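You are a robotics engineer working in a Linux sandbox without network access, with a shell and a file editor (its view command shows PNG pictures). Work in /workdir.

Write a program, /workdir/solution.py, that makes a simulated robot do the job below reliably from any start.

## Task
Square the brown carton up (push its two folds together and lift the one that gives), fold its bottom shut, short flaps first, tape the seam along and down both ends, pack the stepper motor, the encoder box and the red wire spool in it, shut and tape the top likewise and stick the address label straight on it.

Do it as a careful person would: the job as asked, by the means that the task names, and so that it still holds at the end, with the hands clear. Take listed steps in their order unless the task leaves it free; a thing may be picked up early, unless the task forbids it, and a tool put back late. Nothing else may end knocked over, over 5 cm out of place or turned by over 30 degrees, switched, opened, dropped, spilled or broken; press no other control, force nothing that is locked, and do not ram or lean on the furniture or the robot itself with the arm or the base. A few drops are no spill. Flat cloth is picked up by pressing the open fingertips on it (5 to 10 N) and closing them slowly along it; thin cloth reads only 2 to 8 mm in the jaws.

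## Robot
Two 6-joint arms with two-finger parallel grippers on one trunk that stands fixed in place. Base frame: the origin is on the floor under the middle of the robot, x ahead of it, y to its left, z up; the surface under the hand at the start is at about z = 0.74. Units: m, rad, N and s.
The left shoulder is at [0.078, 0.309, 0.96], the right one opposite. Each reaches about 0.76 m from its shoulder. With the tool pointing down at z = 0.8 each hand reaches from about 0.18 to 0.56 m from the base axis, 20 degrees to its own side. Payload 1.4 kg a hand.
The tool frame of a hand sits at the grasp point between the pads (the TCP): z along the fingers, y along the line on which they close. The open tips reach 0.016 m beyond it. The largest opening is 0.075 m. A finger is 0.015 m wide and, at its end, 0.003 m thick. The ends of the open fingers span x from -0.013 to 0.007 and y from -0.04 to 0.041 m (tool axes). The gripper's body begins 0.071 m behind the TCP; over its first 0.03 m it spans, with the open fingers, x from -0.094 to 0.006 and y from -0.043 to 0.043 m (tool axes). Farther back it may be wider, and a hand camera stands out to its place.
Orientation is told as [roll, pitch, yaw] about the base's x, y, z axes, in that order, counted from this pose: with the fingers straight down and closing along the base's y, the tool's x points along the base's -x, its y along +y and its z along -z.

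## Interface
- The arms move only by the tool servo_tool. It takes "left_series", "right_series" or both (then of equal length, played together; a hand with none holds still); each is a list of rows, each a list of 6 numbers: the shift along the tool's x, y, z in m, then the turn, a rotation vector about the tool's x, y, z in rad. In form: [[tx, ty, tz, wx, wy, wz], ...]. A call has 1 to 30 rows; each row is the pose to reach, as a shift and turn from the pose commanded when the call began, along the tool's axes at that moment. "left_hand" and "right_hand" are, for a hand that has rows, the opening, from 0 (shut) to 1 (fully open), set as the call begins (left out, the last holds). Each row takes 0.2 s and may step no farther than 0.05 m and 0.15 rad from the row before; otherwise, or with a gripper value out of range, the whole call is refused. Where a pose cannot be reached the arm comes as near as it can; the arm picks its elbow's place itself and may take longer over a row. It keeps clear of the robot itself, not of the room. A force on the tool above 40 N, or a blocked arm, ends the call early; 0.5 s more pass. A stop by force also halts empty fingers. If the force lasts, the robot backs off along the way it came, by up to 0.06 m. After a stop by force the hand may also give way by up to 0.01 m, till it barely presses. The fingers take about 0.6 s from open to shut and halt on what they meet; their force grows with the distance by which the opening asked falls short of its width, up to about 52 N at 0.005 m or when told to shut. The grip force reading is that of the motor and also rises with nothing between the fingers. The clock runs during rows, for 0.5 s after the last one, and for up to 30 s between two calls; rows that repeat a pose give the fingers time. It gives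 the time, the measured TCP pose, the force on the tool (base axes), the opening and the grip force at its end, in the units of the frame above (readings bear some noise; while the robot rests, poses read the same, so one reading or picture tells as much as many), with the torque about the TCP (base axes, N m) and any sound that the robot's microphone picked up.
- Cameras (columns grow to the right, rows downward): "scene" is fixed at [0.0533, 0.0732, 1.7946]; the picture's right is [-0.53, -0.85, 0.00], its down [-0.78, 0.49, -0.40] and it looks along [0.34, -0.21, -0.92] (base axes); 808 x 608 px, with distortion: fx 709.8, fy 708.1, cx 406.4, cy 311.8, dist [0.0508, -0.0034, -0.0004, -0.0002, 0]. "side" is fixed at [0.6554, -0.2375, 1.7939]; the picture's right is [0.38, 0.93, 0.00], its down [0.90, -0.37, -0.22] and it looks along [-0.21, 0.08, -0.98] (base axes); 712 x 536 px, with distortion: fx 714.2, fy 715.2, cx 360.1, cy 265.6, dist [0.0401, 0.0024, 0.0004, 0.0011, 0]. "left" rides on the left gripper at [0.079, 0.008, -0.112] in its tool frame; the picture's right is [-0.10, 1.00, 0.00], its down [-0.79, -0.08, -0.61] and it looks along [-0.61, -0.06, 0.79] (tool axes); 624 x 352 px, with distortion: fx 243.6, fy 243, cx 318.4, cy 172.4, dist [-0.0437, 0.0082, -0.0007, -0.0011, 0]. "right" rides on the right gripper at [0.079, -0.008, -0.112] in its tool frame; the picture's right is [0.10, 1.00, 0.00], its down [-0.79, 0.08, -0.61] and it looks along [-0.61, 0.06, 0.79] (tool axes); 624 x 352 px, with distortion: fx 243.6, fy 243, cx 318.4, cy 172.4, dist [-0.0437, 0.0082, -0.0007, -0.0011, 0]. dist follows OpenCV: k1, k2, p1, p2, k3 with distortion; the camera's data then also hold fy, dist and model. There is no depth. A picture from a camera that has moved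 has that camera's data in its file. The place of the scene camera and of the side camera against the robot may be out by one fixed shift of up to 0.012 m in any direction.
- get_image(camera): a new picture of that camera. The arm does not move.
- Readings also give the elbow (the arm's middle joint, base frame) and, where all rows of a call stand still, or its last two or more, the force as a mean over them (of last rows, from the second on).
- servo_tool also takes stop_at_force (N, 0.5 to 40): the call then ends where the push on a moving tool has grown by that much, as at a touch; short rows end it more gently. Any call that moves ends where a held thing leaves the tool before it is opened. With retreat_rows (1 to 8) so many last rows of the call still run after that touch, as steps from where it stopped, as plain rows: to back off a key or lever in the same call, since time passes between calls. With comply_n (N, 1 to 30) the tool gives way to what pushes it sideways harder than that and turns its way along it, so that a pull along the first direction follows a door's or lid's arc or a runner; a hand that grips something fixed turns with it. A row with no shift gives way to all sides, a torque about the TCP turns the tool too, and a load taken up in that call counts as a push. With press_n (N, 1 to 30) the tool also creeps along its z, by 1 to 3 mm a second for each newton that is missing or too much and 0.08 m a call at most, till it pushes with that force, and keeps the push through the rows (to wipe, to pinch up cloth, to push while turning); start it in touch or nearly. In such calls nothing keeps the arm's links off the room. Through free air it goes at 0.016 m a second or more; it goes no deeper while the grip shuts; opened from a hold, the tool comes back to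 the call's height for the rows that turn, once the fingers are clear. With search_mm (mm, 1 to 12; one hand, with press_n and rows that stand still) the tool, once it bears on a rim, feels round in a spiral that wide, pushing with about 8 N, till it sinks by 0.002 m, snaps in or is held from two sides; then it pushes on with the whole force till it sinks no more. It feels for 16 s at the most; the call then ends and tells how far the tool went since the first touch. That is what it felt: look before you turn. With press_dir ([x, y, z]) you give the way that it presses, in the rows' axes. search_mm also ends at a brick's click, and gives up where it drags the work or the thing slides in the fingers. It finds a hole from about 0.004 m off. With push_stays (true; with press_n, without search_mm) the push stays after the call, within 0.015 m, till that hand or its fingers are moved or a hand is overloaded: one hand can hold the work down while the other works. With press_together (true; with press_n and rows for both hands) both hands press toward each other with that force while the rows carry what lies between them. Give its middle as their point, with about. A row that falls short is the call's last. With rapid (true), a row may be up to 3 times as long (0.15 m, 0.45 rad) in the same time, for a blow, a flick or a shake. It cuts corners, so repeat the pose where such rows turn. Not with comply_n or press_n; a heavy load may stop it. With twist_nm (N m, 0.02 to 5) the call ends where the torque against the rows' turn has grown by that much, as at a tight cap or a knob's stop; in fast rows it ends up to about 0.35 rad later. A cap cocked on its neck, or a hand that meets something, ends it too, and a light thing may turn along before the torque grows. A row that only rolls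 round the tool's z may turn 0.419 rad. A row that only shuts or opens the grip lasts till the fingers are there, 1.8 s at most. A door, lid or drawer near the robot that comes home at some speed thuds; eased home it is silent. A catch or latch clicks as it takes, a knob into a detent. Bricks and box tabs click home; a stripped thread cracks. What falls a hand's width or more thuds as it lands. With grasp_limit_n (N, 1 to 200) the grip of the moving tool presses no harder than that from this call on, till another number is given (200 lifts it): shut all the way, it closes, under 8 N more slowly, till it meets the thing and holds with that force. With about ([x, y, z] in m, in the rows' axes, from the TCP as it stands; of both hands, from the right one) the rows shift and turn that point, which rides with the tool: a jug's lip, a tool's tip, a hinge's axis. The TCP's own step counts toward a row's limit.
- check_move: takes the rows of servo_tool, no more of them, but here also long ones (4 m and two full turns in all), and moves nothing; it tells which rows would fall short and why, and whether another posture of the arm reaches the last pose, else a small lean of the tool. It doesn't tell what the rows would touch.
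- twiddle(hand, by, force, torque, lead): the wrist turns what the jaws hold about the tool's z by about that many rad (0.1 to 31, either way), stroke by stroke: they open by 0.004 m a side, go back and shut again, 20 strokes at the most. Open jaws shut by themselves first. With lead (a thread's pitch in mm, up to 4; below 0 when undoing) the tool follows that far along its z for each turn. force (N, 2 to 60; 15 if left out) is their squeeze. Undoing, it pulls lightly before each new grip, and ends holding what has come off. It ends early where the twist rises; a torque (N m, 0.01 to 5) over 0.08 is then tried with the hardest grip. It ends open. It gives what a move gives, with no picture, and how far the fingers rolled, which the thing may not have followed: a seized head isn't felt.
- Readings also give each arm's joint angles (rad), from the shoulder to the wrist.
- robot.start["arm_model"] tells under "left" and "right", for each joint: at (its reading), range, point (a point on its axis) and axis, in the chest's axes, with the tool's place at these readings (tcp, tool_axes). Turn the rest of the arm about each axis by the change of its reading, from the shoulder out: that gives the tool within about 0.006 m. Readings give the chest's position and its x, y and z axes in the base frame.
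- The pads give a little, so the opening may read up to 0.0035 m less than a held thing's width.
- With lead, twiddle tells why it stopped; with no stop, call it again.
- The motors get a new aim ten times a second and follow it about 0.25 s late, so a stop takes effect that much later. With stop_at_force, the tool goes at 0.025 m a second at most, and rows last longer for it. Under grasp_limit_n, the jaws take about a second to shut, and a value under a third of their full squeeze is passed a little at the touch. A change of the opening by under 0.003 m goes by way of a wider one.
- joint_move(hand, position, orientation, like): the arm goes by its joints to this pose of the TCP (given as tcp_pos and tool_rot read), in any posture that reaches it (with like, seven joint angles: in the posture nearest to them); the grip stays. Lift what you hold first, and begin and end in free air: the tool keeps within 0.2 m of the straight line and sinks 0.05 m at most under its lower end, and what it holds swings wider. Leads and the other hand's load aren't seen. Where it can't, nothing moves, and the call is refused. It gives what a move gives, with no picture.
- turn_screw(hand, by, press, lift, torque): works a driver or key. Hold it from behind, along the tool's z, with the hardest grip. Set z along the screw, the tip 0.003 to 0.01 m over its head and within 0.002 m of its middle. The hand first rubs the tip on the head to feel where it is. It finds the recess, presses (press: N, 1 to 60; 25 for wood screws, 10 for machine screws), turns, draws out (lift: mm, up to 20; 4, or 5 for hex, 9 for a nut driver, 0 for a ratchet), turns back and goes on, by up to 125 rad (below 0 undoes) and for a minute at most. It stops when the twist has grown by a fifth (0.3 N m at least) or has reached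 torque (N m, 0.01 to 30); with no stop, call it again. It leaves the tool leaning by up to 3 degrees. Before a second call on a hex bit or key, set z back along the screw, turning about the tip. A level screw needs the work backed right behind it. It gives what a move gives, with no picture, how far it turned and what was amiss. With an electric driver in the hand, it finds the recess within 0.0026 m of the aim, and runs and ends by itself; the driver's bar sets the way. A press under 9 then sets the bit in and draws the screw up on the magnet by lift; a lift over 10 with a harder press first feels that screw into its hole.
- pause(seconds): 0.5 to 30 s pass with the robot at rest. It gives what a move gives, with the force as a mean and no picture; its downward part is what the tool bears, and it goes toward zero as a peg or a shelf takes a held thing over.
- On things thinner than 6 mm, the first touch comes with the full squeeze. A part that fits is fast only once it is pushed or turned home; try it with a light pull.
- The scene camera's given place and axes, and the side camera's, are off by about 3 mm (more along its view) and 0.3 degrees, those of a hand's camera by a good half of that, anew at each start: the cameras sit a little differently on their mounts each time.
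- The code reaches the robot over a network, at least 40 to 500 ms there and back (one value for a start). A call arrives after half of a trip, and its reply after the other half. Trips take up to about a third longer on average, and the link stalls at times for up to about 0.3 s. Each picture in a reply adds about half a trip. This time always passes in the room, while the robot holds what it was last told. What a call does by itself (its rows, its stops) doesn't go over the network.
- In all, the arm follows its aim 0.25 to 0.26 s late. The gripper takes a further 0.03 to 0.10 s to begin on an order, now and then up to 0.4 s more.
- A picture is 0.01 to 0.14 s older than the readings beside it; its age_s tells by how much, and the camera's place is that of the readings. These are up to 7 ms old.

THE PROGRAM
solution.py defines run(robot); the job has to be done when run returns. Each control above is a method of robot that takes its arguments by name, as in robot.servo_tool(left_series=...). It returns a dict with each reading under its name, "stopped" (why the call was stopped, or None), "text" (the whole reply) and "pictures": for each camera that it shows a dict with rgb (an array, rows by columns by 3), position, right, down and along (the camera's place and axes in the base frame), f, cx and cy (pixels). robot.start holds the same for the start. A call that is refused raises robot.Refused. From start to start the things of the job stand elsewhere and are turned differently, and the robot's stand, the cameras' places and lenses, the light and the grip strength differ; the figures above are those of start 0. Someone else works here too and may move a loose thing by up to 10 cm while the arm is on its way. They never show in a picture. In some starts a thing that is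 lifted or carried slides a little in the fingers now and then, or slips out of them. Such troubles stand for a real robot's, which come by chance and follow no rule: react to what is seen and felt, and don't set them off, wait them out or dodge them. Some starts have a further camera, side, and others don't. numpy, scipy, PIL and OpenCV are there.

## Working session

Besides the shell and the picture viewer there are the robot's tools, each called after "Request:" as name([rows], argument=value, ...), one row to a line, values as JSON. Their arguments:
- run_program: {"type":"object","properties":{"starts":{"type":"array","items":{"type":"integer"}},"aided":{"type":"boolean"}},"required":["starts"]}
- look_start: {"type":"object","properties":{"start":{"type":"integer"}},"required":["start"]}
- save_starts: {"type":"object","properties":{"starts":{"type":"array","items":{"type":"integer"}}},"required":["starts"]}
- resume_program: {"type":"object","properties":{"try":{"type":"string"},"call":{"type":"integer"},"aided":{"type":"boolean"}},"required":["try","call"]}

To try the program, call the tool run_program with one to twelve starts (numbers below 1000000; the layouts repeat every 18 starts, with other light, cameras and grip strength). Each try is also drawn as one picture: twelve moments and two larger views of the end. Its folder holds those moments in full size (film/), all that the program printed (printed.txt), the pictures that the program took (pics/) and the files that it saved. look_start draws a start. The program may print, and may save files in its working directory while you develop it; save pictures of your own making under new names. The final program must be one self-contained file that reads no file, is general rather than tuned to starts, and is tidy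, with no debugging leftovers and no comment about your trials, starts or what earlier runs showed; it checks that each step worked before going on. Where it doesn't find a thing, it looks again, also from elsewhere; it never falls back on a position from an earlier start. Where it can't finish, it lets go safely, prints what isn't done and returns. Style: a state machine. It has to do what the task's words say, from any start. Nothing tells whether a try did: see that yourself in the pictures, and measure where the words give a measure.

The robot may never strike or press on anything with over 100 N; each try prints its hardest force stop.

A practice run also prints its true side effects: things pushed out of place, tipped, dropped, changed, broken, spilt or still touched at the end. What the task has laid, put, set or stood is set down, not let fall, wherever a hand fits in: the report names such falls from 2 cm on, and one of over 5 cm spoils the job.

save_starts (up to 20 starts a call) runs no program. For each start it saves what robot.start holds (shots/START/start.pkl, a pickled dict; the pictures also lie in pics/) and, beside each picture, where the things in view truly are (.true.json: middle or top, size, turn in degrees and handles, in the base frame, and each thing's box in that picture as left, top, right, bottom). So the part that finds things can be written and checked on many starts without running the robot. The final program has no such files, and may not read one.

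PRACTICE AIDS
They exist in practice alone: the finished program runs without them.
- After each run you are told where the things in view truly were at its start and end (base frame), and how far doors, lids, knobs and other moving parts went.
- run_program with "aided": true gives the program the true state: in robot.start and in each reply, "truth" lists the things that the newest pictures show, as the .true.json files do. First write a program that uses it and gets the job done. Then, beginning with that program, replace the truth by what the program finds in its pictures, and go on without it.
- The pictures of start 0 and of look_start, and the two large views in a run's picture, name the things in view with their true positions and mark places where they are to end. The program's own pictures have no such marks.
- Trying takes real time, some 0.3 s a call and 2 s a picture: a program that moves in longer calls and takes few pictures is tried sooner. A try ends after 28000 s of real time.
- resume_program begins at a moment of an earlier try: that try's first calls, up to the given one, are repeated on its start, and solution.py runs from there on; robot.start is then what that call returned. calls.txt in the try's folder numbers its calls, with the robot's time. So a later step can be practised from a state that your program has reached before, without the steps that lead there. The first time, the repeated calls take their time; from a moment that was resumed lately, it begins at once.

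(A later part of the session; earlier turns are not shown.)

```bash
cd /workdir && sed -n 330,895p src/job.py
```

```text
    def raised(self, side, T, height):
        """The pose this much higher; high up the wrist can only hold the hand leaning away from the shoulder."""
        out = T[..., :2, 3] - self.bot.arm[side].base[:2]
        Z = Rz(np.arctan2(out[..., 1], out[..., 0]))
        return frame(T[..., :3, 3] + height * EZ, Z @ Ry(-2.6 * max(height - 0.025, 0)) @ Z.swapaxes(-1, -2) @ T[..., :3, :3])

    def find_from_above(self, side, name, T):
        """Looks at a thing with the hand turned as for the grasp T, so that the arm's flaws are alike in both."""
        distance = 0.27 if name == GUN else 0.19
        for _ in range(4):
            above = shifted(self.eyes.vantage(side, V(*self.places[name][:2], T[2, 3]), T[:3, :3], distance), 0, 0, 0.01)
            if self.limb(side, OPEN).rate(above, self.obstacles(side), False)[1][0] > 0.4:
                self.travel(side, above, OPEN)
                moved = self.locate(name, [self.shoot(side)])
                if moved is not None and moved < 0.025:
                    return
            if self.sight(name, [side], (distance + 0.01, distance + 0.05)) < 0.025:
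                return

    def take(self, side, name, T, grasp):
        """Comes down on a thing to the pose T, grips it and lifts it; the grasp is the hand's pose in the thing's frame."""
        bot = self.bot
        way = [self.raised(side, T, z) for z in (0.06, 0.025, 0)]
        self.travel(side, way[0], OPEN)
        lack = (way[0] - bot.pose(side))[:3, 3]
        bot.move({side: [shifted(pose, lack) for pose in way[:2]]}, 0.1)
        bot.settle({side: way[1]})
        bot.move({side: shifted(bot.aim(side), 0, 0, -0.025)}, 0.08)
        bot.grip({side: WIDTH[name] + 0.016}, 2)
        bot.grip({side: 0}, 6, grasp_limit_n=200 if name == GUN else 35)
        self.note('gripped', bot.opening(side), (bot.pose(side) - T)[:3, 3])
        if abs(bot.opening(side) - WIDTH[name]) > 0.009 or gap(bot.pose(side), T)[0] > 0.016:
            self.let_go(side, OPEN)
            raise Trouble('the %s was not gripped' % name)
        bot.holding[side] = Held(name, shifted(grasp, 0, 0, bot.pose(side)[2, 3] - T[2, 3]))
        bot.move({side: [self.raised(side, bot.aim(side), z) for z in (0.025, 0.07)]}, 0.08)

    def put(self, side, goal, height=0.06):
        """Sets what the hand holds down at this pose."""
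        bot, (name, grasp) = self.bot, self.bot.holding[side]
        T = goal @ grasp
        way = [self.raised(side, T, z) for z in np.linspace(height, 0.025, 5)]
        self.travel(side, way[0], speed=0.16)
        lack = (way[0] - bot.pose(side))[:3, 3]
        bot.move({side: [shifted(pose, lack) for pose in way]}, 0.12)
        bot.settle({side: way[-1]})
        bot.move({side: shifted(bot.aim(side), 0, 0, -0.03 - 0.008 * (name == GUN))}, 0.06, rest=1)
        self.note('put', bot.opening(side), (bot.pose(side) - T)[:3, 3])
        if bot.opening(side) < WIDTH[name] - 0.012 or bot.pose(side)[2, 3] > T[2, 3] + 0.016:
            raise Trouble('the %s could not be set down' % name)
        self.places[name] = V(*goal[:2, 3], heading(goal[:3, 0]))
        self.let_go(side, bot.opening(side) + (0.04 if name == GUN else 0.014), height)

    def let_go(self, side, opening, height=0.06):
        self.bot.holding.pop(side, None)
        self.bot.grip({side: opening}, 3, grasp_limit_n=200)
        self.bot.move({side: [self.raised(side, self.bot.pose(side), z) for z in np.linspace(0, height, 4)[1:]]}, 0.15)

    def align(self):
        """Slides the flat carton to its spot under two fingertips."""
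        bot = self.bot
        self.sight(FLAT, SIDES, (0.3, 0.33))
        start = self.places[FLAT]
        step = self.flat_spot() - start
        step[2] = wrap(step[2])
        if (abs(step) < [0.03, 0.018, rad(6)]).all():
            return 'raise_fold'
        if min(self.wanted_room().flat[np.linalg.norm(MAP - self.places[name][:2], axis=-1).argmin()] for name in ITEMS) < 0.025:
            return 'make_room'
        step /= max(1, abs(step[2]) / rad(50))
        ways = {}
        for side in SIDES:
            spots = [V(*(start + t * step)[:2], TABLE + 0.009) + OUT[side] * 0.1 * level(math.pi / 2 + (t - 0.5) * step[2]) for t in np.linspace(0, 1, 5)]
            Rs = orientations(range(-120, 121, 15), (20, 30, 40, 50), (0,))
            Rs = Rs[Rs[:, 1, 2] * OUT[side] < -0.1]
            marks = np.min([self.limb(side, 0).rate(tip_at(p, Rs), self.obstacles(None, [FLAT]))[1] for p in spots], 0)
            ways[side] = [tip_at(p, Rs[np.argmax(marks - 0.1 * Rs[:, 1, 2] * OUT[side] - 0.3 * Rs[:, 2, 2])]) for p in spots]
            self.note(side, describe(ways[side][0]), marks.max())
        self.both_to({s: shifted(ways[s][0], 0, 0, 0.03) for s in SIDES}, dict.fromkeys(SIDES, 0.0))
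        bot.move({s: bot.arm[s].loaded(ways[s][0], -6 * EZ) for s in SIDES}, 0.08)
        ends = {s: (bot.pose(s) + ways[s][-1] - ways[s][0])[:3, 3] for s in SIDES}
        self.note('pressed')
        bot.move({s: [bot.arm[s].loaded(T, -6 * EZ) for T in ways[s][1:]] for s in SIDES}, 0.07)
        for _ in range(3):
            lack = {s: (ends[s] - bot.pose(s)[:3, 3]) * [1, 1, 0] for s in SIDES}
            self.note('dragged', *lack.values())
            if max(map(norm, lack.values())) > 0.006:
                bot.move({s: shifted(bot.aim(s), lack[s].clip(-0.02, 0.02)) for s in SIDES}, 0.07)
        bot.move({s: [bot.pose(s), shifted(bot.pose(s), 0, 0, 0.05)] for s in SIDES}, 0.12)
        self.places[FLAT] = start + step
        return 'align'

    def both_to(self, goals, openings):
        """Both hands to their poses, first the one whose goal is freer of the other arm."""
        def room(side):
            q = self.bot.arm[side].solve(goals[side])[0]
            return self.limb(side).clearance(q[None], self.obstacles(side)[-1:]).min()
        order = sorted(SIDES, key=room, reverse=True)
        if room(order[0]) < 0.02:
            self.park(order[1])
        for side in order:
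            self.travel(side, goals[side], openings[side])

    def backstop(self, F, reach, tilt):
        """The left fingertips, lying this far to the left of F and pointing at it."""
        tip = apply(F, [reach + .003 * math.cos(tilt), 0, .003 * math.sin(tilt)])
        return self.best('left', tip, [tilted(heading(-F[:3, 0]) + rad(turn), tilt, rad(roll)) for turn in (0, 12, 24, 36) for roll in (-90, 90)])

    def touch_table(self, poses):
        """Lowers the hands until their tips rest on the table; gives the poses at the heights felt."""
        bot = self.bot
        bot.settle({s: shifted(T, 0, 0, 0.025) for s, T in poses.items()})
        bot.move({s: shifted(bot.aim(s), 0, 0, -0.036) for s in poses}, 0.06, rest=1)
        rise = {s: tip_of(bot.pose(s))[2] - tip_of(T)[2] for s, T in poses.items()}
        if max(rise.values()) > 0.011:
            raise Trouble('a hand has come down on something')
        return {s: shifted(T, 0, 0, rise[s]) for s, T in poses.items()}

    def raise_fold(self):
        """Pushes the two folds together and lifts the right one, till the carton stands open."""
        bot, F = self.bot, on_table(*self.places[FLAT])
        along, half, attempt = F[:3, 0], LONG + SHORT, self.visits['raise_fold'] - 1
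        # The carton gives most easily when the left fingertip's edge meets the crease itself.
        tilts = ((35, 0), (28, -4), (42, 3))[attempt % 3]
        poses = {'left': self.backstop(F, half + 0.014, rad(tilts[0])),
                 'right': self.best('right', apply(F, [-half - 0.017, 0, 0]), [tilted(heading(along), rad(tilts[1]), rad(r)) for r in (90, -90)])}
        self.both_to({s: shifted(poses[s], 0, 0, 0.025) for s in SIDES}, dict.fromkeys(SIDES, 0.0))
        poses = self.touch_table(poses)
        self.note('down')
        poses['right'] = shifted(poses['right'], 0, 0, 0.002)
        bot.move({'right': poses['right']}, 0.06)
        bot.settle({'right': poses['right']})
        bot.move({'right': shifted(bot.aim('right'), 0.052 * along)}, 0.05, rest=1)
        self.note('touch', *[tip_of(bot.pose(s)) - tip_of(poses[s]) for s in SIDES])
        poses = {s: shifted(T, along * ((tip_of(bot.pose(s)) - tip_of(T)) @ along)) for s, T in poses.items()}

        def push(angle, force, lift=1.0):
            a, sink = rad(angle), np.interp(angle, (20, 90), (0, 0.025))
            fold = shifted(poses['right'], 2 * SHORT * (1 - math.cos(a)) * along + (2 * SHORT - sink) * math.sin(a) * EZ)
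            return {'left': bot.arm['left'].loaded(poses['left'], -force * along - 5 * EZ), 'right': bot.arm['right'].loaded(fold, force * along + lift * EZ)}

        def span():
            return norm(tip_of(bot.pose('left')) - tip_of(bot.pose('right')))
        self.both([push(0, 4, 0), push(0, 10, 0)], 0.05)
        flat = span()
        self.note('push', flat)
        if abs(flat - 2 * half) > 0.02:
            raise Trouble('the fingertips have missed the folds')
        for args in ((10, 10), (12, 15), (14, 20), (25, 14), (40, 10)):
            bot.move(push(*args), 0.06)
            self.note('push', *args, span())
        opened = span() < flat - 0.012
        self.both([push(a, f) for a, f in (((55, 4), (70, 3), (90, 2), (80, 0)) if opened else ((20, 6), (3, 3), (3, 0)))], 0.08)
        self.note('raised')
        self.both([{'left': poses['left'], 'right': push(45 * opened, 0)['right']},
                   {'left': shifted(poses['left'], 0.02 * along + 0.05 * EZ), 'right': shifted(push(30 * opened, 0)['right'], 0.05 * EZ - 0.015 * along)}], 0.1)
        self.note('free')
        if not opened:
            return 'align'
        self.carton = Carton(LYING, False, np.r_[apply(F, [SHORT + 0.008, 0, 0])[:2], heading(along), np.zeros(5)]).leaning(rad(-64))
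        del self.places[FLAT]
        return 'square_up'

    def both(self, steps, speed, **options):
        self.bot.move({side: [step[side] for step in steps] for side in steps[0]}, speed, **options)

    def square_up(self):
        """Folds the walls on past square, so that they spring back to square."""
        bot = self.bot
        self.examine([self.carton.leaning(rad(shear)) for shear in (-82, -64, -42, -10)], shear=0.2, folds=0.02)
        angle = 90 + deg(self.carton.numbers[3])
        if angle > 72:
            return 'stand_up'
        F = on_table(*self.carton.leaning(0).numbers[:3])
        if angle < 13:
            self.places[FLAT], self.carton = self.carton.leaning(-math.pi / 2).numbers[:3], None
            return 'align'
        along, stop = F[:3, 0], self.backstop(F, LONG + 0.012, rad(54))

        def corner(degrees, tilt, back=0.0):
            """The open right hand astride the upper right edge, with a fingertip on each wall."""
            a = rad(degrees)
            lean = min(rad(42), (math.pi - a) / 2)
            R = Rz(heading(along) - math.pi / 2) @ Rx(lean) @ tilted(0, rad(tilt))
            slope = max(a, math.pi / 2 - lean)
            edge = V(-LONG - BOARD - 2 * SHORT * math.cos(a), 0, 2 * BOARD + 2 * SHORT * math.sin(a))
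            outer = edge + np.interp(degrees, (50, 90), (0.028, 0.036)) * math.sin(lean) * V(1 / math.tan(slope), 0, -1)
            return tip_at(apply(F, outer + 0.018 * V(math.cos(lean), 0, math.sin(lean))) - back * R[:, 2], R)
        tilt = max((15, 25, 35), key=lambda t: min(self.limb('right').rate([corner(a, t) for a in (angle, 100, 148)], TRUNK)[1].min(), 0.9))
        self.both_to({'left': shifted(stop, 0, 0, 0.025), 'right': corner(angle, tilt, 0.05)}, {'left': 0.0, 'right': 0.066})
        stop = self.touch_table({'left': stop})['left']
        bot.move({'right': corner(angle, tilt)}, 0.1)
        bot.grip({'right': 0.036}, 2)
        F = shifted(F, 0.01 * along)

        def press(degrees, push, down):
            return bot.arm['right'].loaded(corner(degrees, tilt), push * along - down * EZ)

        def bear(angles, push=1):
            """Leads the edge through these angles; the hand must then still rest on it."""
            bot.move({'right': [press(a, push, np.interp(a, (50, 90, 105), (0, 6, 10))) for a in angles]}, 0.08, rest=1)
            self.note('bear', angles[-1], (bot.pose('right') - corner(angles[-1], tilt))[:3, 3])
            if bot.pose('right')[2, 3] < corner(angles[-1], tilt)[2, 3] - 0.007:
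                raise Trouble('the carton has slipped from under the hand')
        bear(np.linspace(angle, 92, 7), 2)
        bot.move({'left': stop})
        bear((100, 108))
        bot.move({'left': [shifted(stop, 0.03 * along + 0.015 * EZ), shifted(stop, 0.08 * along + 0.08 * EZ)]}, 0.15)
        self.travel('left', shifted(stop, 0.14 * along + 0.17 * EZ))
        for angles in ((110,), (120,), (130, 140)):
            bear(angles)
        bot.move({'right': [press(a, 0, 3) for a in (130, 115, 100)] + [corner(88, tilt), corner(86, tilt, 0.06)]}, 0.08)
        self.note('free')
        self.carton = self.carton.changed(place=[*F[:2, 3], heading(along)], shear=0)
        return 'square_up'

    def end_grasp(self, side, path, offset, rigid):
        """The poses in which a hand best bears on its end of the carton along the path, and their mark.

        A rigid hand turns with the carton and bears on it with open fingers; else the closed fingertips are a pivot."""
        out = OUT[side] * EX
        slants = [(rad(slant), V(0, math.cos(a), math.sin(a))) for slant in (15, 25, 35, 45, 52) for a in np.radians(range(0, 360, 15))]
        Rs = np.array([axes_zy(d * math.sin(s) - out * math.cos(s), np.cross(out, d)) @ Rz(rad(roll))
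                       for s, d in slants for roll in range(0, 360, 180 if rigid else 45)])
        ways = np.array([tip_at(apply(T, (LONG + BOARD + 0.004) * out + offset), path[min(k, rigid) if rigid else 4][:3, :3] @ Rs) for k, T in enumerate(path)])
        limb, boxes = self.limb(side, 0.05 * bool(rigid)), self.obstacles(None, [CARTON])
        q, mark = limb.rate(ways[0], boxes + self.carton.boxes())
        for poses in [shifted(ways[k], 0.035 * path[k][:3, :3] @ out) for k in (0, -1)] + list(ways[1:]):
            ok = mark > -0.3
            mark[ok] = np.minimum(mark[ok], limb.rate(poses[ok], boxes, False)[1])
        best = np.argmax(np.minimum(mark, 0.8) - Rs[:, :, 2] @ out - 0.02 * ((q - self.bot.angles(side)) ** 2).sum(1))
        return ways[:, best], mark[best]

    def carry(self, stance, place):
        """Takes the carton by its ends between both hands and brings it to this stance and place."""
        bot, start = self.bot, self.carton
        steps = [start._replace(stance=start.stance + t * (stance - start.stance)).changed(place=start.numbers[:3] + t * (place - start.numbers[:3]))
                 for t in np.linspace(0, 1, 9)]
        tipped = stance != start.stance
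        path = [shifted(step.pose(), 0, 0, 0.016 * (tipped and 0 < k < 8)) for k, step in enumerate(steps)]
        rigid = {'left': tipped * (6 if start.sealed else 7), 'right': 0}
        ways, marks = zip(*(self.end_grasp(side, path, tipped * V(0, -0.03, 0.014 * start.sealed), rigid[side]) for side in SIDES))
< truncated lines 244-320 >
... """A finger's edge across the rim at one end; rolled, the other finger closes on the near flap."""
            R = S[:3, :3] @ tilted(math.pi * (side == 'left') + OUT[side] * rad(8), rad(62), -OUT[side] * rad(roll))
            edge = V(0.007, OUT[side] * (opening / 2 + 0.005), -0.009)
            return bot.arm[side].loaded(frame(apply(S, [OUT[side] * (LONG + 0.003 + out), y, up]) - R @ edge, R), -force * EZ, edge)

        def pins(**where):
            return {'left': pin('left', 0, 0, -0.035, **where), 'right': pin('right', 15, OPEN, 0.03, **where)}
        self.note('pins', *[describe(T) + '%.2f' % bot.arm[s].solve(T)[1] for s, T in pins().items()], describe(pin('right', 90, .04, .02)) + '%.2f' % bot.arm['right'].solve(pin('right', 90, .04, .02, 12))[1], bot.arm['left'].solve(self.on_lid(.02, .025, .006, 13))[1])
        self.both_to(pins(out=0.05, up=0.035), {'left': 0.0, 'right': OPEN})
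        self.both([pins(up=0.025), pins(), pins(force=12)], 0.08, rest=1)
        self.note('pinned')
        for roll, opening, y in ((45, OPEN, .03), (70, .065, .025), (85, .05, .02), (90, .04, .02)):
            bot.move({'right': pin('right', roll, opening, y, 12)}, 0.1, grips={'right': opening}, rest=1)
        self.note('claw')
        bot.move({'left': [pins()['left'], pins(out=0.01, up=0.07)['left'], self.on_lid(.06, .02, .07), self.on_lid(.02, .025, .05)]}, 0.15)
        bot.move({'left': [self.on_lid(.02, .025, .028), self.on_lid(.02, .025, .028, 5)]}, 0.1, rest=1)
        self.note('left on')
        bot.move({'right': pin('right', 90, .065, .02, up=0.004)}, 0.1, grips={'right': .065}, rest=1)
        bot.move({'right': pin('right', 90, .065, .02, out=0.08, up=0.004)}, 0.1)
        bot.move({'left': [self.on_lid(.02, .025, .006, 5), self.on_lid(.02, .025, .006, 13)]}, 0.1, rest=1)
        self.note('flat')
        self.carton = self.carton.changed(folds=np.radians([90, 0, 90, 90]))
        return 'fold_far'

    def fold_far(self):
        """The right fingers reach over the far flap's edge and draw it down, while the left ones hold the near flap."""
        bot, angles, stations = self.bot, (0, 20, 40, 60, 80, 90), []
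        Rs = Rz(self.carton.numbers[2]) @ orientations(range(-110, -49, 10), (50, 55, 60), (-20, 0, 20))
        for a in angles:
            H = self.carton.hinge(FAR_SIDE, rad(a))
            dip = np.minimum(np.arctan2(-Rs[:, :, 2] @ H[:3, 2], Rs[:, :, 2] @ H[:3, 0]) % (2 * math.pi), math.pi / 2)
            tips = np.stack([.007 * np.sin(dip) + .022 * np.cos(dip), 0 * dip - .045, FLAP + .007 * np.cos(dip) - .022 * np.sin(dip)], -1)
            stations.append((tip_at(apply(H, tips), Rs), self.obstacles('right', [CARTON]) + self.carton.changed(folds=np.radians([90, a, 90, 90])).boxes()))
        way, mark = self.limb('right', 0).chain(stations)
        self.note('far', describe(way[0]), describe(way[-1]), mark)
        self.travel('right', shifted(way[0], 0, 0, 0.03), 0.0)
        bot.move({'right': [way[0]] + [bot.arm['right'].loaded(T, force * (T[:3, 0] if a < 70 else -EZ), (0, 0, -0.005))
                                       for T, a, force in zip(way, angles, (7, 7, 6, 6, 7, 10))]}, 0.07, rest=1)
        self.note('far flat')
        bot.move({'left': [self.on_lid(.02, .025, .006), self.on_lid(.04, .04, .08)]}, 0.1)
        bot.move({'right': way[:2:-1] + [shifted(way[3], 0, 0, 0.04)]}, 0.12)
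        self.note('free')
        self.carton = self.carton.changed(folds=np.radians([70, 52, 70, 52]))
        return 'turn'

    def turn(self):
        """Turns the carton so that the tape gun can be led along its seam."""
        self.examine()
        return 'turn' if self.bring(119 if self.carton.sealed else 121) else 'take_gun'

    def at_gun(self, poses):
        """The number of the first of these poses that the right hand can come down to."""
        marks = np.min([self.limb('right', OPEN).rate(shifted(np.array(poses), 0, 0, z), TRUNK)[1] for z in (0, 0.06)], 0)
        self.note('gun ()', marks.max(), np.argmax(np.minimum(marks, 0.3) - 0.004 * np.arange(len(marks))))
        return np.argmax(np.minimum(marks, 0.3) - 0.004 * np.arange(len(marks)))

    def take_gun(self):
        """The hand comes at the handle as nearly square as it can reach; the gun turns to suit it as the jaws shut."""
        self.sight(GUN, ['right'], (0.27, 0.3))
        T = on_table(*self.places[GUN]) @ GUN_GRASP
        poses = [frame(T[:3, 3], Rz(rad(turn)) @ T[:3, :3]) for turn in sorted(range(-24, 27, 2), key=abs)]
        self.take('right', GUN, poses[self.at_gun(poses)], GUN_GRASP)
        return 'tape'

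    def tape(self):
        """Rolls tape up the right end, along the seam and down the left end, and cuts it; the left hand holds the carton."""
        bot, grasp = self.bot, self.bot.holding['right'].grasp
        end, low = LONG + RIDE, -0.055
        # What the touches show of the roller's reading, and what the aim has to add for the friction in the arm.
        zero, trim = np.zeros(3), np.zeros(3)

        def aim(x, z, lean, fx=0, fz=0):
            T = gun_at(S, V(x, 0, z) + zero + trim, lean) @ grasp
            return bot.arm['right'].loaded(T, np.array([GUN_WEIGHT * EZ, S[:3, :3] @ V(fx, 0, fz)]), apply(inv(grasp), [GUN_CENTRE, ROLLER]))

        def roll(free, *points, speed=0.05, rest=0):
            """Through these points; along the free axes the roller is then steered back to its way."""
            bot.move({'right': [aim(*point) for point in points]}, speed, rest=rest)
            place = apply(inv(S) @ bot.pose('right') @ inv(grasp), ROLLER) - zero
            trim[:] = np.clip(trim + 0.5 * (V(points[-1][0], 0, points[-1][1]) - place), -0.025, 0.025) * [axis in free for axis in 'xyz']
            self.roller_note(S, place, points[-1])
            return place
        self.examine(sides=['left'])
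        S = self.carton.rim()
        self.travel('right', aim(-end - 0.05, low + 0.01, 86), speed=0.16)
        roll('yz', (-end - 0.03, low, 86), speed=0.08)
        self.travel('left', self.on_lid(.01, 0, .08, turn=0), OPEN)
        bot.move({'left': [self.on_lid(.01, 0, .035, turn=0), self.on_lid(.01, 0, .012, 8, turn=0)]}, 0.1)
        bot.move({'left': self.on_lid(.01, 0, .008, 14, turn=0)}, 0.1, grips={'left': 0.045}, rest=1)
        self.note('held')
        if abs(apply(inv(S), tip_of(bot.pose('left')))[2]) > 0.02:
            raise Trouble('the flaps do not lie flat')
        bot.heard = ''
        zero[0] = roll('yz', (-end + 0.005, low, 86), (-end + 0.005, low, 86, 5), rest=2)[0] + end
        roll('yz', (-end, -0.035, 86, 5))
        roll('yz', (-end, -0.012, 86, 5))
        for z in np.arange(-0.004, 0.03, 0.005):
            x = roll('yz' if z < 0 else 'y', (-end, z, 86, 4 if z < 0 else 3))[0]
            if x > -LONG:
                break
        roll('y', (max(x, -0.095), RIDE, 84, 1, -3), (-0.08, RIDE, 82, 0, -6))
        zero[2] = roll('xy', (-0.07, RIDE, 80, 0, -10))[2] - RIDE
        hold = self.beside_seam(S, grasp)
        bot.move({'left': [self.on_lid(.01, 0, .01, turn=0), self.on_lid(.05, -.02, .03, turn=0)]}, 0.15)
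        bot.swing({'left': [bot.arm['left'].solve(shifted(hold, 0, 0, 0.02))[0]]}, grips={'left': 0.0})
        bot.move({'left': [hold, bot.arm['left'].loaded(hold, -14 * EZ)]}, 0.1)
        self.note('beside')
        for x, lean in ((-0.02, 75), (0.02, 66), (0.06, 55), (0.09, 46)):
            roll('xy', (x, RIDE, lean, 0, -9))
        for point in ((0.103, RIDE, 42, 0, -5), (0.115, RIDE, 40, 0, -4), (0.122, 0.01, 40, -1, -3), (end, 0, 40, -2, -2)):
            roll('y', point, speed=0.04)
        for z in (-0.015, -0.03, -0.045, low):
            roll('yz', (end, z, 40, -3, -1), speed=0.04)
        laid, bot.heard = bot.heard, ''
        for lean in (52, 62, 72, 82):
            roll('yz', (end, low + 0.003, lean, -3), speed=0.08)
            if 'snap' in bot.heard:
                break
        self.note('taped', laid.count('rip'), laid.count('snap'), bot.heard.count('snap'))
        roll('', (0.17, -0.045, 50), (0.17, 0.08, 60), (-0.1, 0.08, 80), (-0.2, 0.06, 80), speed=0.15)
        bot.move({'left': [hold, shifted(hold, 0, 0, 0.04)]})
        return 'return_gun'

    def beside_seam(self, S, grasp):
        """A pose of the left fingertips on the far flap that leaves the gun and its arm their way."""
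        way = [gun_at(S, V(x, 0, z), lean) @ grasp for x, z, lean in (
            (-.06, RIDE, 80), (.02, RIDE, 66), (.1, RIDE, 44), (.125, 0, 42), (.125, -.05, 42), (.135, -.05, 70))]
        boxes = [self.limb('right').body(q) for q in self.bot.arm['right'].solve(np.array(way))[0]]
        boxes += self.obstacles(None, [CARTON]) + self.carton.changed(folds=math.pi / 2).boxes()
        poses = tip_at(apply(S, [.06, -.058, .0045]), orientations(range(-150, -40, 10), range(30, 71, 10), range(-120, 121, 15)))
        q, mark = self.limb('left', 0).rate(poses, boxes)
        best = np.argmax(mark - 0.04 * ((q - self.bot.angles('left')) ** 2).sum(1))
        self.note('beside', describe(poses[best]), mark[best])
        return poses[best]

    def return_gun(self):
        self.lay_gun()
        return 'check_seam'

    def check_seam(self):
        self.examine([self.carton.changed(folds=math.pi / 2), self.carton])
        if min(self.carton.numbers[5::2]) < rad(78):
            return 'turn'
        self.carton = self.carton.changed(folds=math.pi / 2)
        if self.carton.sealed:
            return 'take_label'
        self.carton = Carton(UPENDED, True, np.r_[self.carton.numbers[:3], np.zeros(5)])
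        return 'stand_up'

    def lay_gun(self):
        goals = [on_table(*self.gun_home + [0, 0, rad(turn)]) for turn in sorted(range(-24, 27, 2), key=abs)]
        self.put('right', goals[self.at_gun([goal @ self.bot.holding['right'].grasp for goal in goals])])

    def pack(self):
        """Puts the next item in; one that lies badly for that is first set nearer."""
        waiting = [name for name in ITEMS if name not in self.packed]
        if not waiting:
            return 'fold_short'
        self.examine()
        if self.bring(90):
            return 'pack'
        name = waiting[0]
        if self.shift(name, self.slots(name), 0.7 - 0.35 * self.visits[name]):
            floor = self.carton.floor()
            self.packed[name] = inv(floor) @ on_table(*self.places.pop(name), floor[2, 3] - TABLE)
        else:
            self.visits[name] += 1
            self.set_aside(name)
        return 'pack'

    def take_label(self):
        """Pinches the end of the label that stands out of the feeder, and draws it off."""
        bot = self.bot
        self.park('right')
        self.sight(LABEL, ['left'], (0.2, 0.24))
        L = on_table(*self.places[LABEL])
        poses = np.array([frame([.046, 0, .075], tilted(math.pi + rad(turn), rad(tilt), rad(roll)))
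                          for turn in (0, -12, 12, -24, 24, -36, 36) for tilt in (75, 70, 65) for roll in (90, -90)])
        limb, boxes = self.limb('left', 0.03), self.obstacles(None, [LABEL])
        marks = np.min([limb.rate(shifted(L @ poses, back * L[:3, 0]), boxes, False)[1] for back in (0, 0.04)], 0)
        grasp = poses[np.argmax(np.minimum(marks, 0.6) - 0.006 * np.arange(len(poses)))]
        T = L @ grasp
        self.note('label', describe(T), describe(grasp), marks.max())
        self.travel('left', shifted(T, 0.04 * L[:3, 0]), 0.03)
        bot.settle({'left': shifted(T, 0.04 * L[:3, 0])})
        bot.move({'left': shifted(bot.aim('left'), -0.04 * L[:3, 0])}, 0.06)
        bot.settle({'left': T})
        bot.grip({'left': 0}, 5)
        self.note('pinched')
        bot.move({'left': [shifted(bot.aim('left'), back * L[:3, 0] + up * EZ) for back, up in ((0.01, 0.02), (0.03, 0.08))]}, 0.05)
        bot.holding['left'] = Held(LABEL, grasp)
        return 'stick_label'

    def stick_label(self):
        """Lays the label lengthwise beside the seam; the right fingertips pin it and rub it down."""
        bot, grasp = self.bot, self.bot.holding['left'].grasp
        S = self.carton.rim() @ frame([0, 0, BOARD])
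        R = Ry(rad(-17)) @ grasp[:3, :3]
        spots = [S @ frame([0.025, y, 0]) for y in (-0.04, 0.04)]
        ways = [[spot @ frame([x, 0, z], R) for x, z in ((.03, .07), (.035, .035), (.046, .014))] for spot in spots]
        marks = [self.limb('left', 0).rate(way, self.obstacles(None, [LABEL]))[1].min() for way in ways]
        spot, way = spots[np.argmax(marks)], ways[np.argmax(marks)]
        self.note('lay', describe(way[-1]), *marks)
        self.travel('left', way[0], speed=0.14)
        bot.settle({'left': way[0]})
        self.label_note()
        boxes = self.obstacles() + [self.limb('left').body(bot.arm['left'].solve(way[-1])[0])]
        Rs = orientations(range(0, 151, 15), (20, 35, 50), (0,))
        marks = np.min([self.limb('right', 0).rate(tip_at(apply(spot, [x, 0, 0.003]), Rs), obstacles)[1]
                        for x, obstacles in ((-0.025, boxes), (0.045, boxes[:-1]))], 0)
        R = Rs[np.argmax(np.minimum(marks, 0.7) - 0.3 * Rs[:, 2, 2])]
        self.note('rub', describe(frame(R=R)), marks.max())

        def tips(x, y, z=0.0, force=0.0):
            return bot.arm['right'].loaded(tip_at(apply(spot, [x, y, z + 0.003]), R), -force * EZ)
        self.travel('right', tips(-0.06, 0, 0.05), 0.0)
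        bot.move({'left': [shifted(T, bot.lag('left')) for T in way[1:]]}, 0.04, rest=1)
        self.label_note()
        bot.move({'right': [tips(-0.025, 0, 0.025), tips(-0.025, 0), tips(-0.025, 0, force=6)]}, 0.08, rest=1)
        self.label_note()
        del bot.holding['left']
        bot.grip({'left': 0.012})
        bot.move({'left': [shifted(bot.aim('left'), back * S[:3, 0] + up * EZ) for back, up in ((0.04, 0), (0.07, 0.06))]}, 0.06)
        self.label_note()
        self.park('left')
        for y in (0, -0.018, 0.018):
            bot.move({'right': [tips(-0.035, y, force=4), tips(0.045, y, force=4), tips(0.045, y, 0.015), tips(-0.035, y, 0.015)]}, 0.08)
            self.label_note()
        bot.move({'right': tips(-0.035, 0, 0.06)})
        return 'tidy'

    def tidy(self):
        """Turns the tape gun back to how it lay, and takes the hands away."""
        self.sight(GUN, ['right'], (0.27, 0.3))
        off = self.places[GUN] - self.gun_home
        if norm(off[:2]) > 0.025 or abs(wrap(off[2])) > rad(14):
            self.shift(GUN, Goals(on_table(*self.gun_home)[None], V(1), self.obstacles(None, [GUN]), 0.06))
            return 'tidy'
        self.park(*SIDES)

    def best(self, side, tip, Rs, opening=0.0):
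        """Of the poses with these tool axes and the fingertips there, the first that suits the arm well."""
        poses = tip_at(tip, np.array(Rs))
        marks = self.limb(side, opening).rate(poses, self.obstacles(None, [FLAT, CARTON]))[1]
        best = np.argmax(np.minimum(marks, 0.6) - 0.02 * np.arange(len(marks)))
        self.note('best', describe(poses[best]), marks[best])
        return poses[best]
```

```bash
cd /workdir && cat src/dev.py; cat lg.sh; for s in 10 0 3; do echo "#### $s"; ./lg.sh 039 $s raise_fold 70; done
```

```text
import os, sys, time, pickle, glob, traceback
np.set_printoptions(precision=3, suppress=True, linewidth=220)
FROM = None
try: START = int(os.getcwd().split('start')[-1])
except ValueError: START = -1
say = print
if START >= 0:
    LOG = open('log.txt', 'w', buffering=1)
    def print(*a, **k): say(*a, file=LOG, **k)
class Rec:
    def __init__(self, robot):
        self.r = robot; self.start = robot.start; self.Refused = robot.Refused; self.n = 0; self.truth = {}; self.pics = []; self.saves = []; self.log = {}; self.bot = None
        self.take(robot.start)
    def take(self, r):
        self.fresh = {x['name'].replace('brown carton ', ''): x for x in r.get('truth') or []}
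        self.truth.update(self.fresh)
    def __getattr__(self, k):
        f = getattr(self.r, k)
        def g(**kw):
            r = f(**kw); self.n += 1; self.take(r)
            self.log[self.n] = dict(now={a: v for a, v in (self.bot.now if k == 'get_image' else r).items() if a not in ('pictures', 'truth')}, truth=dict(self.truth), fresh=list(self.fresh), flaws={s: o.copy() for s, o in self.bot.flaws.items()})
            if k == 'get_image': self.pics.append((self.n, kw['camera'], getattr(self.bot, 'tag', '')))
            if r.get('stopped'): print('#%d STOPPED %s' % (self.n, r['stopped']))
            for line in r.get('text', '').split('\n'):
                if 'out of reach' in line or 'would meet' in line or ('heard' in line and 'rip' not in line): print('#%d NOTE %s' % (self.n, line[:160]))
            return r
        return g
    def save(self):
        pickle.dump(dict(log=self.log, start=self.start0, pictures=self.pictures, pics=self.pics, saves=self.saves), open('state.pkl', 'wb'))
def cs(b):
    T = b.robot.fresh; s = ''
    c = T.get('brown carton')
    if c: s += 'C%s y%d t%d ' % (ints(1e3 * V(*c['centre'])), c['yaw'], c['tilt'])
    for n in sorted(T):
        if 'now' in T[n] and (n == 'right wall' or 'wall' not in n) and (abs(T[n]['now']) > 2 or 'wall' in n): s += ''.join(w[0] for w in n.split())[:2] + ':%d ' % T[n]['now']
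    return s
def ints(v): return ','.join('%d' % round(x) for x in v)
def show(b, tag='', sides=SIDES, truth=True):
    s = '#%d %s' % (b.robot.n, tag)
    for side in sides:
        if abs(b.pose(side)[1, 3]) < .48 or b.pose(side)[2, 3] < .96: s += ' |%s %s lag %s F %s' % (side[0], ints(1e3 * tip_of(b.pose(side))), ints(b.lag(side) * 1e3), ints(b.now[side + '_force']))
    print(s + (' |' + cs(b) if truth else ''))
def describe(T):
    z = T[:3, 2]; y = heading(z); t = math.acos(-z[2]); r = rotvec(tilted(y, t).T @ T[:3, :3])[2]
    return '(%d %d %d)' % (deg(y), deg(t), deg(r))
def true_flat(T):
    bw, lw = T['back wall'], T['left wall']; u = unit((np.array(bw['pivot']) - lw['pivot']) * [1, 1, 0]); C = np.array(bw['pivot']) - .19 * u
    return V(C[0], C[1], heading(-u))
def true_box(T):
    """carton frame: x right wall -> left wall, y front -> back, z bottom -> top"""
    f = np.array(T['brown carton']['centre']); B = np.array(T['right wall']['pivot']); z = -unit(T['right wall']['axis'])
    k = np.array(T['back wall']['centre'])
    x = unit(np.array(T['left wall']['pivot']) - T['back wall']['pivot']); x = unit(x - z * (z @ x))
    return frame((f + k) / 2, np.column_stack([x, np.cross(z, x), z]))
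def layout(n):
    import json
    T = {}
    for f in glob.glob('/workdir/shots/*/pics/*.true.json'):
        if int(f.split('/')[3]) % 18 == n % 18: T.update({t['name']: t for t in json.load(open(f))['things']})
    return T
X0 = [.22, .17, .22, .22, .32, .32, .27, .27, .37, .22, .27, .17, .27, .32, .22, .32, .27, .22]
GY = [-.561, -.511, -.561, -.511, -.511, -.561, -.561, -.611, -.511, -.511, -.511, -.561, -.661, -.611, -.611, -.611, -.561, -.661]
def true_pose(t): return on_table(*t['centre'][:2], rad(t['yaw']))
def plain(v): return ('NT', type(v).__name__, *v) if hasattr(v, '_fields') else v
def harness(robot, cls, main):
    rec = Rec(robot); t0 = time.time(); now = robot.start
    if FROM:
        old = pickle.load(open(glob.glob('/workdir/runs/%03d_start*/state.pkl' % FROM[0])[0], 'rb'))
        rec.start = dict(old['start'], pictures=old['pictures']); rec.n = FROM[1]; rec.saves = [s for s in old['saves'] if s[0] <= FROM[1]]
        rec.truth = dict(old['log'][FROM[1]]['truth']); rec.take(now)
    rec.start0 = {k: v for k, v in rec.start.items() if k != 'pictures'}; rec.pictures = rec.start['pictures']
    job = cls(rec); rec.bot = b = job.bot
    def mark(tag):
        rec.saves.append((rec.n, tag, pickle.dumps(({k: plain(v) for k, v in job.__dict__.items() if k not in ('bot', 'eyes', 'mark')}, (b.flaws, {k: tuple(v) for k, v in b.holding.items()}), b.sent, b.now if 'pictures' not in b.now else {k: v for k, v in b.now.items() if k != 'pictures'}, job.eyes.errors, job.eyes.doubt, job.eyes.cast))))
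        print('== #%d t=%.0f %s' % (rec.n, b.now['t'], tag)); rec.save()
    job.mark = mark
    if FROM:
        s = [s for s in rec.saves if s[0] == FROM[1]][0]; d, (b.flaws, b.holding), b.sent, b.now, job.eyes.errors, job.eyes.doubt, job.eyes.cast = pickle.loads(s[2]); job.__dict__.update({k: globals()[v[1]](*v[2:]) if isinstance(v, tuple) and v[:1] == ('NT',) else v for k, v in d.items()}); rec.saves = [x for x in rec.saves if x[0] < FROM[1]]; b.holding = {k: Held(*v) for k, v in b.holding.items()}
    try: main(job)
    except Exception: print(''.join(l for l in traceback.format_exc().splitlines(True)[-9:] if '^^' not in l and '~~' not in l)); say('FAILED')
    finally: mark('end'); print('real %.0f s, sim %.0f' % (time.time() - t0, b.now['t']))
def true_places(b):
    T = dict(layout(START)); T.update(b.robot.truth); x0, gy = X0[START % 18], GY[START % 18]; pl = lambda n, d=0: V(*T[n]['centre'][:2], rad(T[n]['yaw'] + d))
    o = {GUN: pl('red tape gun') if 'red tape gun' in T else V(x0 + .224, gy, rad(10)), LABEL: pl('address label', -90), **{n: pl(n) for n in ITEMS}}
    try:
        o[FLAT] = true_flat(T); B = true_box(T); x = B[:3, 0] * np.sign(B[1, 0]); o[CARTON] = V(B[0, 3], B[1, 3], heading(x))
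    except Exception: pass
    return o
PER = {FLAT: 180, ENCODER: 180, MOTOR: 90, SPOOL: 1, CARTON: 180}
def perr(n, p, t): return '%d,%d,%d' % (*((p[:2] - t[:2]) * 1e3).round(), round(deg(wrap(p[2] - t[2], rad(PER.get(n, 360))))))
class Dev(Job):
    P = {}; TROUBLES = 3; troubles = 0
    def recover(self): self.troubles += 1; self.note('RECOVER'); Job.recover(self)
    def note(self, *a): show(self.bot, ' '.join('%.3f' % x if isinstance(x, float) else ints(1e3 * x) if isinstance(x, np.ndarray) else str(x) for x in a))
    def trace(self, name, fit):
        t = true_places(self.bot).get(name)
        print('#%d fit %s share %.2f err %s %s%s' % (self.bot.robot.n, name, fit.share, perr(name, fit.numbers, t) if t is not None else '-', np.degrees(fit.numbers[3:]).round().astype(int) if len(fit.numbers) > 3 else '', cs(self.bot) if name == CARTON else ''))
    def roller_note(self, S, place, point):
        b = self.bot; g = b.robot.fresh.get('red tape gun'); G = b.pose('right') @ inv(b.holding['right'].grasp)
        print('#%d roll aim %s lean %d at %s F %s%s %s|%s' % (b.robot.n, ints(1e3 * V(*point[:2])), point[2], ints(1e3 * place), ints(S[:3, :3].T @ b.now['right_force']),
              ' err %s' % ints(1e3 * S[:3, :3].T @ (g['centre'] - apply(G, [0, 0, .029]))) if g else '', ' '.join(w for w in ('rip', 'snap') if w in b.now['text']), cs(b)))
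    def label_note(self):
        t = self.bot.robot.fresh.get('address label'); self.note('label', {k: v for k, v in t.items() if k not in ('box', 'name', 'size')} if t else '')
    def drive(self, state, until=None, most=60):
        state = state or self.state
        for _ in range(most):
            self.state = state; self.mark(state)
            if state == until or state is None: return
            self.bot.tag = state; state = self.step(state)
            if self.troubles > self.TROUBLES: print('TOO MUCH TROUBLE'); return
            if self.state == 'survey' and self.places:
                T = true_places(self.bot); print(' '.join('%s:%s' % (n[:3], perr(n, p, T[n])) for n, p in self.places.items() if n in T))
#!/bin/bash
# lg.sh run start [from-pattern] [count]
f=$(ls -d runs/$(printf %03d $1)_start$2)/log.txt
awk -v p="${3:-survey}" '$0 ~ p {on=1} on' $f | grep -v "^#[0-9]* \(best\|left (\|right (\|dragged\|pressed\)\|File \"\|^    " | head -${4:-400} | cut -c1-${W:-170}
#### 10
#### 0
#### 3./lg.sh: line 3: printf: 039: invalid octal number
awk: fatal: cannot open file `runs/003_start10/log.txt' for reading: No such file or directory
./lg.sh: line 3: printf: 039: invalid octal number
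ls: cannot access 'runs/003_start0': No such file or directory
awk: fatal: cannot open file `/log.txt' for reading: No such file or directory
./lg.sh: line 3: printf: 039: invalid octal number
ls: cannot access 'runs/003_start3': No such file or directory
awk: fatal: cannot open file `/log.txt' for reading: No such file or directory
```

```bash
cd /workdir && sed -n 572,652p src/job.py; for s in 10 0 ; do echo "#### $s"; ./lg.sh 39 $s "== .*square_up" 45; done; echo "### 3";  ./lg.sh 39 3 "== .*stand_up" 45
```

```text
        ways, marks = zip(*(self.end_grasp(side, path, tipped * V(0, -0.03, 0.014 * start.sealed), rigid[side]) for side in SIDES))
        self.note('carry', *['%s %.2f' % (describe(w[0]), m) for w, m in zip(ways, marks)])
        if min(marks) < -0.1:
            raise Trouble('the hands have no room to take the carton')

        def hold(k, off, force=0.0, shift=0.0):
            outs = [OUT[side] * path[k][:3, 0] for side in SIDES]
            return {s: bot.arm[s].loaded(shifted(way[k], off * out + shift), force * (0.15 * tipped * EZ - out)) for s, way, out in zip(SIDES, ways, outs)}
        self.both_to(hold(0, 0.03), {side: 0.05 * bool(rigid[side]) for side in SIDES})
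        bot.settle(hold(0, 0.03))
        self.both([hold(0, 0), hold(0, -0.004, 5)], 0.05)
        self.note('squeezed')
        self.both([hold(k, -0.004, 5) for k in range(1, 9)], 0.1)
        lack = np.mean([(way[-1] - bot.pose(s))[:3, 3] for s, way in zip(SIDES, ways)], 0)
        self.note('carried', lack)
        shift = lack.clip(-0.015, 0.015) - 0.004 * tipped * EZ
        self.both([hold(-1, -0.004, 5, shift), hold(-1, 0, 0, shift), hold(-1, 0.03, 0, shift)], 0.06)
        self.carton = steps[-1]
        self.note('released')

    def bring(self, yaw):
        """Slides the standing carton to the work spot, unless it is there; tells whether it had to."""
        spot = self.work_spot(yaw)
        astray = (abs(self.carton.numbers[:3] - spot) > [0.025, 0.04, rad(7)]).any()
        if astray:
            self.carry(STANDING, spot)
        return astray

    def stand_up(self):
        """Turns the carton so that its open end is up."""
        if self.doubts:
            self.examine(self.doubts, shear=0.1)
            self.doubts = []
        if self.carton.stance == STANDING:
            return 'pack' if self.carton.sealed else 'fold_short'
        self.doubts = [self.carton, self.carton._replace(stance=self.carton.stance + math.pi / 2).changed(place=self.work_spot())]
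        self.carry(self.doubts[1].stance, self.work_spot())
        return 'stand_up'

    def fold_short(self):
        """Folds both short flaps far down into the carton, so that they stay well inclined."""
        bot = self.bot
        self.examine()
        if self.bring(90):
            return 'fold_short'
        self.carton, ways = self.carton.changed(shear=-0.3 * self.carton.numbers[3]), {}
        for side, k in (('left', LEFT_END), ('right', RIGHT_END)):
            def stroke(turn):
                bearing = heading(-self.carton.hinge(k, 0)[:3, 0]) + OUT[side] * rad(turn)
                return [tip_at(apply(self.carton.hinge(k, rad(a)), [0.005, 0, 0.055]), tilted(bearing, rad(np.interp(a, (0, 90, 135), (60, 44, 29)))))
                        for a in (-35, 0, 25, 50, 75, 100, 120, 140, 160)]
            ways[side] = stroke(max((15, 5, 25, -5), key=lambda turn: min(self.limb(side, 0).rate(stroke(turn), TRUNK)[1].min(), 0.7)))
            self.note(side, describe(ways[side][0]), self.limb(side, 0).rate(ways[side], TRUNK)[1].min())
        self.both_to({s: ways[s][0] for s in SIDES}, dict.fromkeys(SIDES, 0.0))
        bot.settle({s: ways[s][0] for s in SIDES})
        bot.move({s: ways[s][1:] for s in SIDES}, 0.1, rest=2)
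        self.note('short')
        bot.move({s: ways[s][-3:2:-1] + [shifted(ways[s][1], 0, 0, 0.03)] for s in SIDES}, 0.13)
        self.carton = self.carton.changed(shear=0, folds=np.radians([70, 0, 70, 0]))
        return 'fold_long'

    def on_lid(self, x, y, z, force=0.0, tilt=46, turn=10):
        """The left fingertips over the carton's rim, pressing down with this force."""
        S = self.carton.rim()
        return self.bot.arm['left'].loaded(tip_at(apply(S, [x, y, z]), S[:3, :3] @ tilted(math.pi + rad(turn), rad(tilt))), -force * EZ)

    def fold_long(self):
        """Pins the short flaps down, folds the near flap over them and then the far one."""
        bot = self.bot
        self.examine([self.carton, self.carton.changed(folds=0)])
        if min(self.carton.numbers[4::2]) < rad(45):
            return 'fold_short'
        if self.bring(89):
            return 'fold_long'
        S = self.carton.rim()

        def pin(side, roll, opening, y, force=0.0, out=0.0, up=0.0):
            """A finger's edge across the rim at one end; rolled, the other finger closes on the near flap."""
            R = S[:3, :3] @ tilted(math.pi * (side == 'left') + OUT[side] * rad(8), rad(62), -OUT[side] * rad(roll))
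            edge = V(0.007, OUT[side] * (opening / 2 + 0.005), -0.009)
            return bot.arm[side].loaded(frame(apply(S, [OUT[side] * (LONG + 0.003 + out), y, up]) - R @ edge, R), -force * EZ, edge)
#### 10
== #67 t=137 square_up
#71 fit carton share 0.87 err 3,-3,0 [-63   0   0   0   0]C415,-98,742 y-89 t0 rw:26 
#78 STOPPED stopped in row 15 (right hand): the force on the tool passed its limit at 40 N (the readings are from after the stop); the commanded pose is now the measured 
square_up: a move ended early: stopped in row 15 (right hand): the force on the tool passed its limit at 40 N (the readings are from after the stop); the commanded pose i
#78 RECOVER |l 411,23,744 lag 0,1,0 F -1,2,0 |r 441,-216,899 lag 0,0,0 F 1,-3,0 |C423,-89,743 y-85 t1 rw:81 
== #81 t=163 square_up
#85 fit carton share 0.85 err 2,-3,1 [-65   0   0   0   0]C419,-46,742 y-100 t0 rw:23 
#92 bear 92.000 5,-4,1 |l 446,77,744 lag -6,-3,-10 F -6,6,7 |r 411,-138,896 lag -19,-1,-23 F 0,-2,6 |C433,-41,742 y-94 t0 lb:9 rw:92 
#94 bear 108 -8,-8,-17 |l 444,78,745 lag -5,-4,-2 F -2,4,1 |r 404,-104,871 lag -19,-10,-21 F 1,-1,4 |C422,-82,746 y-97 t2 bb:-4 lb:10 rw:126 
square_up: the carton has slipped from under the hand
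#94 RECOVER |l 444,78,745 lag -5,-4,-2 F -2,4,1 |r 404,-104,871 lag -19,-10,-21 F 1,-1,4 |C422,-82,746 y-97 t2 bb:-4 lb:10 rw:126 
== #97 t=201 square_up
#101 fit carton share 0.68 err 4,-6,0 [-23   0   0   1   0]C410,-21,742 y-92 t0 lb:6 rw:66 
#101 fit carton share 0.73 err 7,-8,0 [-24   0   0   0   0]C410,-21,742 y-92 t0 lb:6 rw:66 
#105 STOPPED stopped in row 4 (left hand): the force on the tool passed its limit at 40 N (the readings are from after the stop); the commanded pose is now the measured o
square_up: a move ended early: stopped in row 4 (left hand): the force on the tool passed its limit at 40 N (the readings are from after the stop); the commanded pose is 
#105 RECOVER |l 428,91,747 lag 0,0,0 F 0,0,4 |r 394,-215,921 lag 0,0,0 F -1,0,1 |C411,-26,742 y-93 t0 lb:6 rw:64 
== #108 t=242 square_up
#112 fit carton share 0.82 err 3,-5,1 [-26   0   0   1   0]C411,-26,742 y-93 t0 lb:6 rw:64 
#119 bear 92.000 -2,-3,0 |l 420,91,744 lag 0,2,-9 F -6,5,7 |r 409,-119,895 lag -12,-2,-22 F -1,-2,6 |C411,-26,742 y-92 t0 lb:17 rw:94 
#121 STOPPED stopped in row 5 (right hand): the held thing left the tool; the commanded pose is now the measured one
#122 bear 108 -14,-16,-29 |l 418,92,744 lag 0,1,-1 F 0,0,-1 |r 397,-94,859 lag -10,-3,-10 F 0,-1,2 |C399,-86,748 y-96 t3 bb:-5 lb:9 rw:135 
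square_up: the carton has slipped from under the hand
#122 RECOVER |l 418,92,744 lag 0,1,-1 F 0,0,-1 |r 397,-94,859 lag -10,-3,-10 F 0,-1,2 |C399,-86,748 y-96 t3 bb:-5 lb:9 rw:135 
TOO MUCH TROUBLE
== #125 t=279 end
real 397 s, sim 279
#### 0
== #90 t=170 square_up
#94 fit carton share 0.82 err -6,4,0 [-63   0   0   0   0]C386,-150,742 y-90 t0 rw:25 
#101 bear 92.000 18,-28,-1 |l 377,-20,740 lag 0,-3,-11 F -2,5,5 |r 399,-262,893 lag -28,25,-15 F -1,-13,10 |C396,-137,747 y-86 t3 rw:70 
#103 bear 108 8,0,-2 |l 378,-19,740 lag 3,-4,0 F -1,4,1 |r 388,-194,887 lag -25,-12,-26 F 2,0,8 |C396,-137,743 y-86 t1 rw:107 
#104 STOPPED stopped in row 1 (right hand): the held thing left the tool; the commanded pose is now the measured one
#107 bear 110 4,2,-2 |l 380,117,905 lag 1,0,5 F 1,-1,-1 |r 383,-187,885 lag -22,-14,-25 F 4,1,7 |C397,-137,743 y-85 t2 rw:109 
#108 bear 120 -13,-6,-18 |l 380,117,905 lag 1,0,5 F 0,0,-1 |r 366,-172,858 lag -8,-6,-9 F 2,0,3 |C378,-168,742 y-88 t0 rw:130 
square_up: the carton has slipped from under the hand
#108 RECOVER |l 380,117,905 lag 1,0,5 F 0,0,-1 |r 366,-172,858 lag -8,-6,-9 F 2,0,3 |C378,-168,742 y-88 t0 rw:130 
== #111 t=204 square_up
#115 fit carton share 0.82 err -9,-1,0 [-23   0   0   0   0]C370,-127,742 y-92 t0 rw:67 
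#119 STOPPED stopped in row 4 (left hand): the force on the tool passed its limit at 40 N (the readings are from after the stop); the commanded pose is now the measured o
square_up: a move ended early: stopped in row 4 (left hand): the force on the tool passed its limit at 40 N (the readings are from after the stop); the commanded pose is 
#119 RECOVER |l 365,-4,745 lag 0,0,0 F 0,-2,0 |r 337,-316,920 lag 0,0,0 F 0,0,0 |C370,-127,742 y-92 t0 rw:67 
== #122 t=234 square_up
#126 fit carton share 0.76 err -8,1,1 [-21   0   1   0   0]C370,-127,742 y-92 t0 rw:67 
#130 STOPPED stopped in row 4 (left hand): the force on the tool passed its limit at 40 N (the readings are from after the stop); the commanded pose is now the measured o
square_up: a move ended early: stopped in row 4 (left hand): the force on the tool passed its limit at 40 N (the readings are from after the stop); the commanded pose is 
#130 RECOVER |l 363,-6,744 lag 0,1,-1 F 0,1,0 |r 343,-309,923 lag 1,0,0 F 0,0,-1 |C370,-127,742 y-92 t0 rw:67 
TOO MUCH TROUBLE
== #133 t=262 end
real 366 s, sim 262
### 3
== #112 t=202 stand_up
#112 carry (-77 68 32) 0.76 (71 72 42) 0.90 |l 337,57,989 lag -1,-1,-1 F -1,0,-1 |r 336,-222,976 lag 0,0,0 F -4,-2,-2 |C406,-68,742 y-91 t0 rw:75 
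#116 squeezed |l 402,22,857 lag -3,-15,11 F -2,6,-1 |r 403,-206,854 lag -9,14,6 F 2,-6,-1 |C407,-69,743 y-90 t0 rw:76 
#117 carried 0,0,-6 |l 461,-42,877 lag -7,-14,0 F -8,5,1 |r 459,-267,867 lag -4,14,7 F -3,0,1 |C343,-149,868 y-90 t88 rw:86 
#118 released |l 460,-9,857 lag 0,1,-2 F -13,0,1 |r 459,-302,857 lag 0,-1,-2 F -6,9,2 |C342,-152,866 y-90 t90 rw:87 
_pickle.PicklingError: Can't pickle <class '<run_path>.Carton'>: import of module '<run_path>' failed
```

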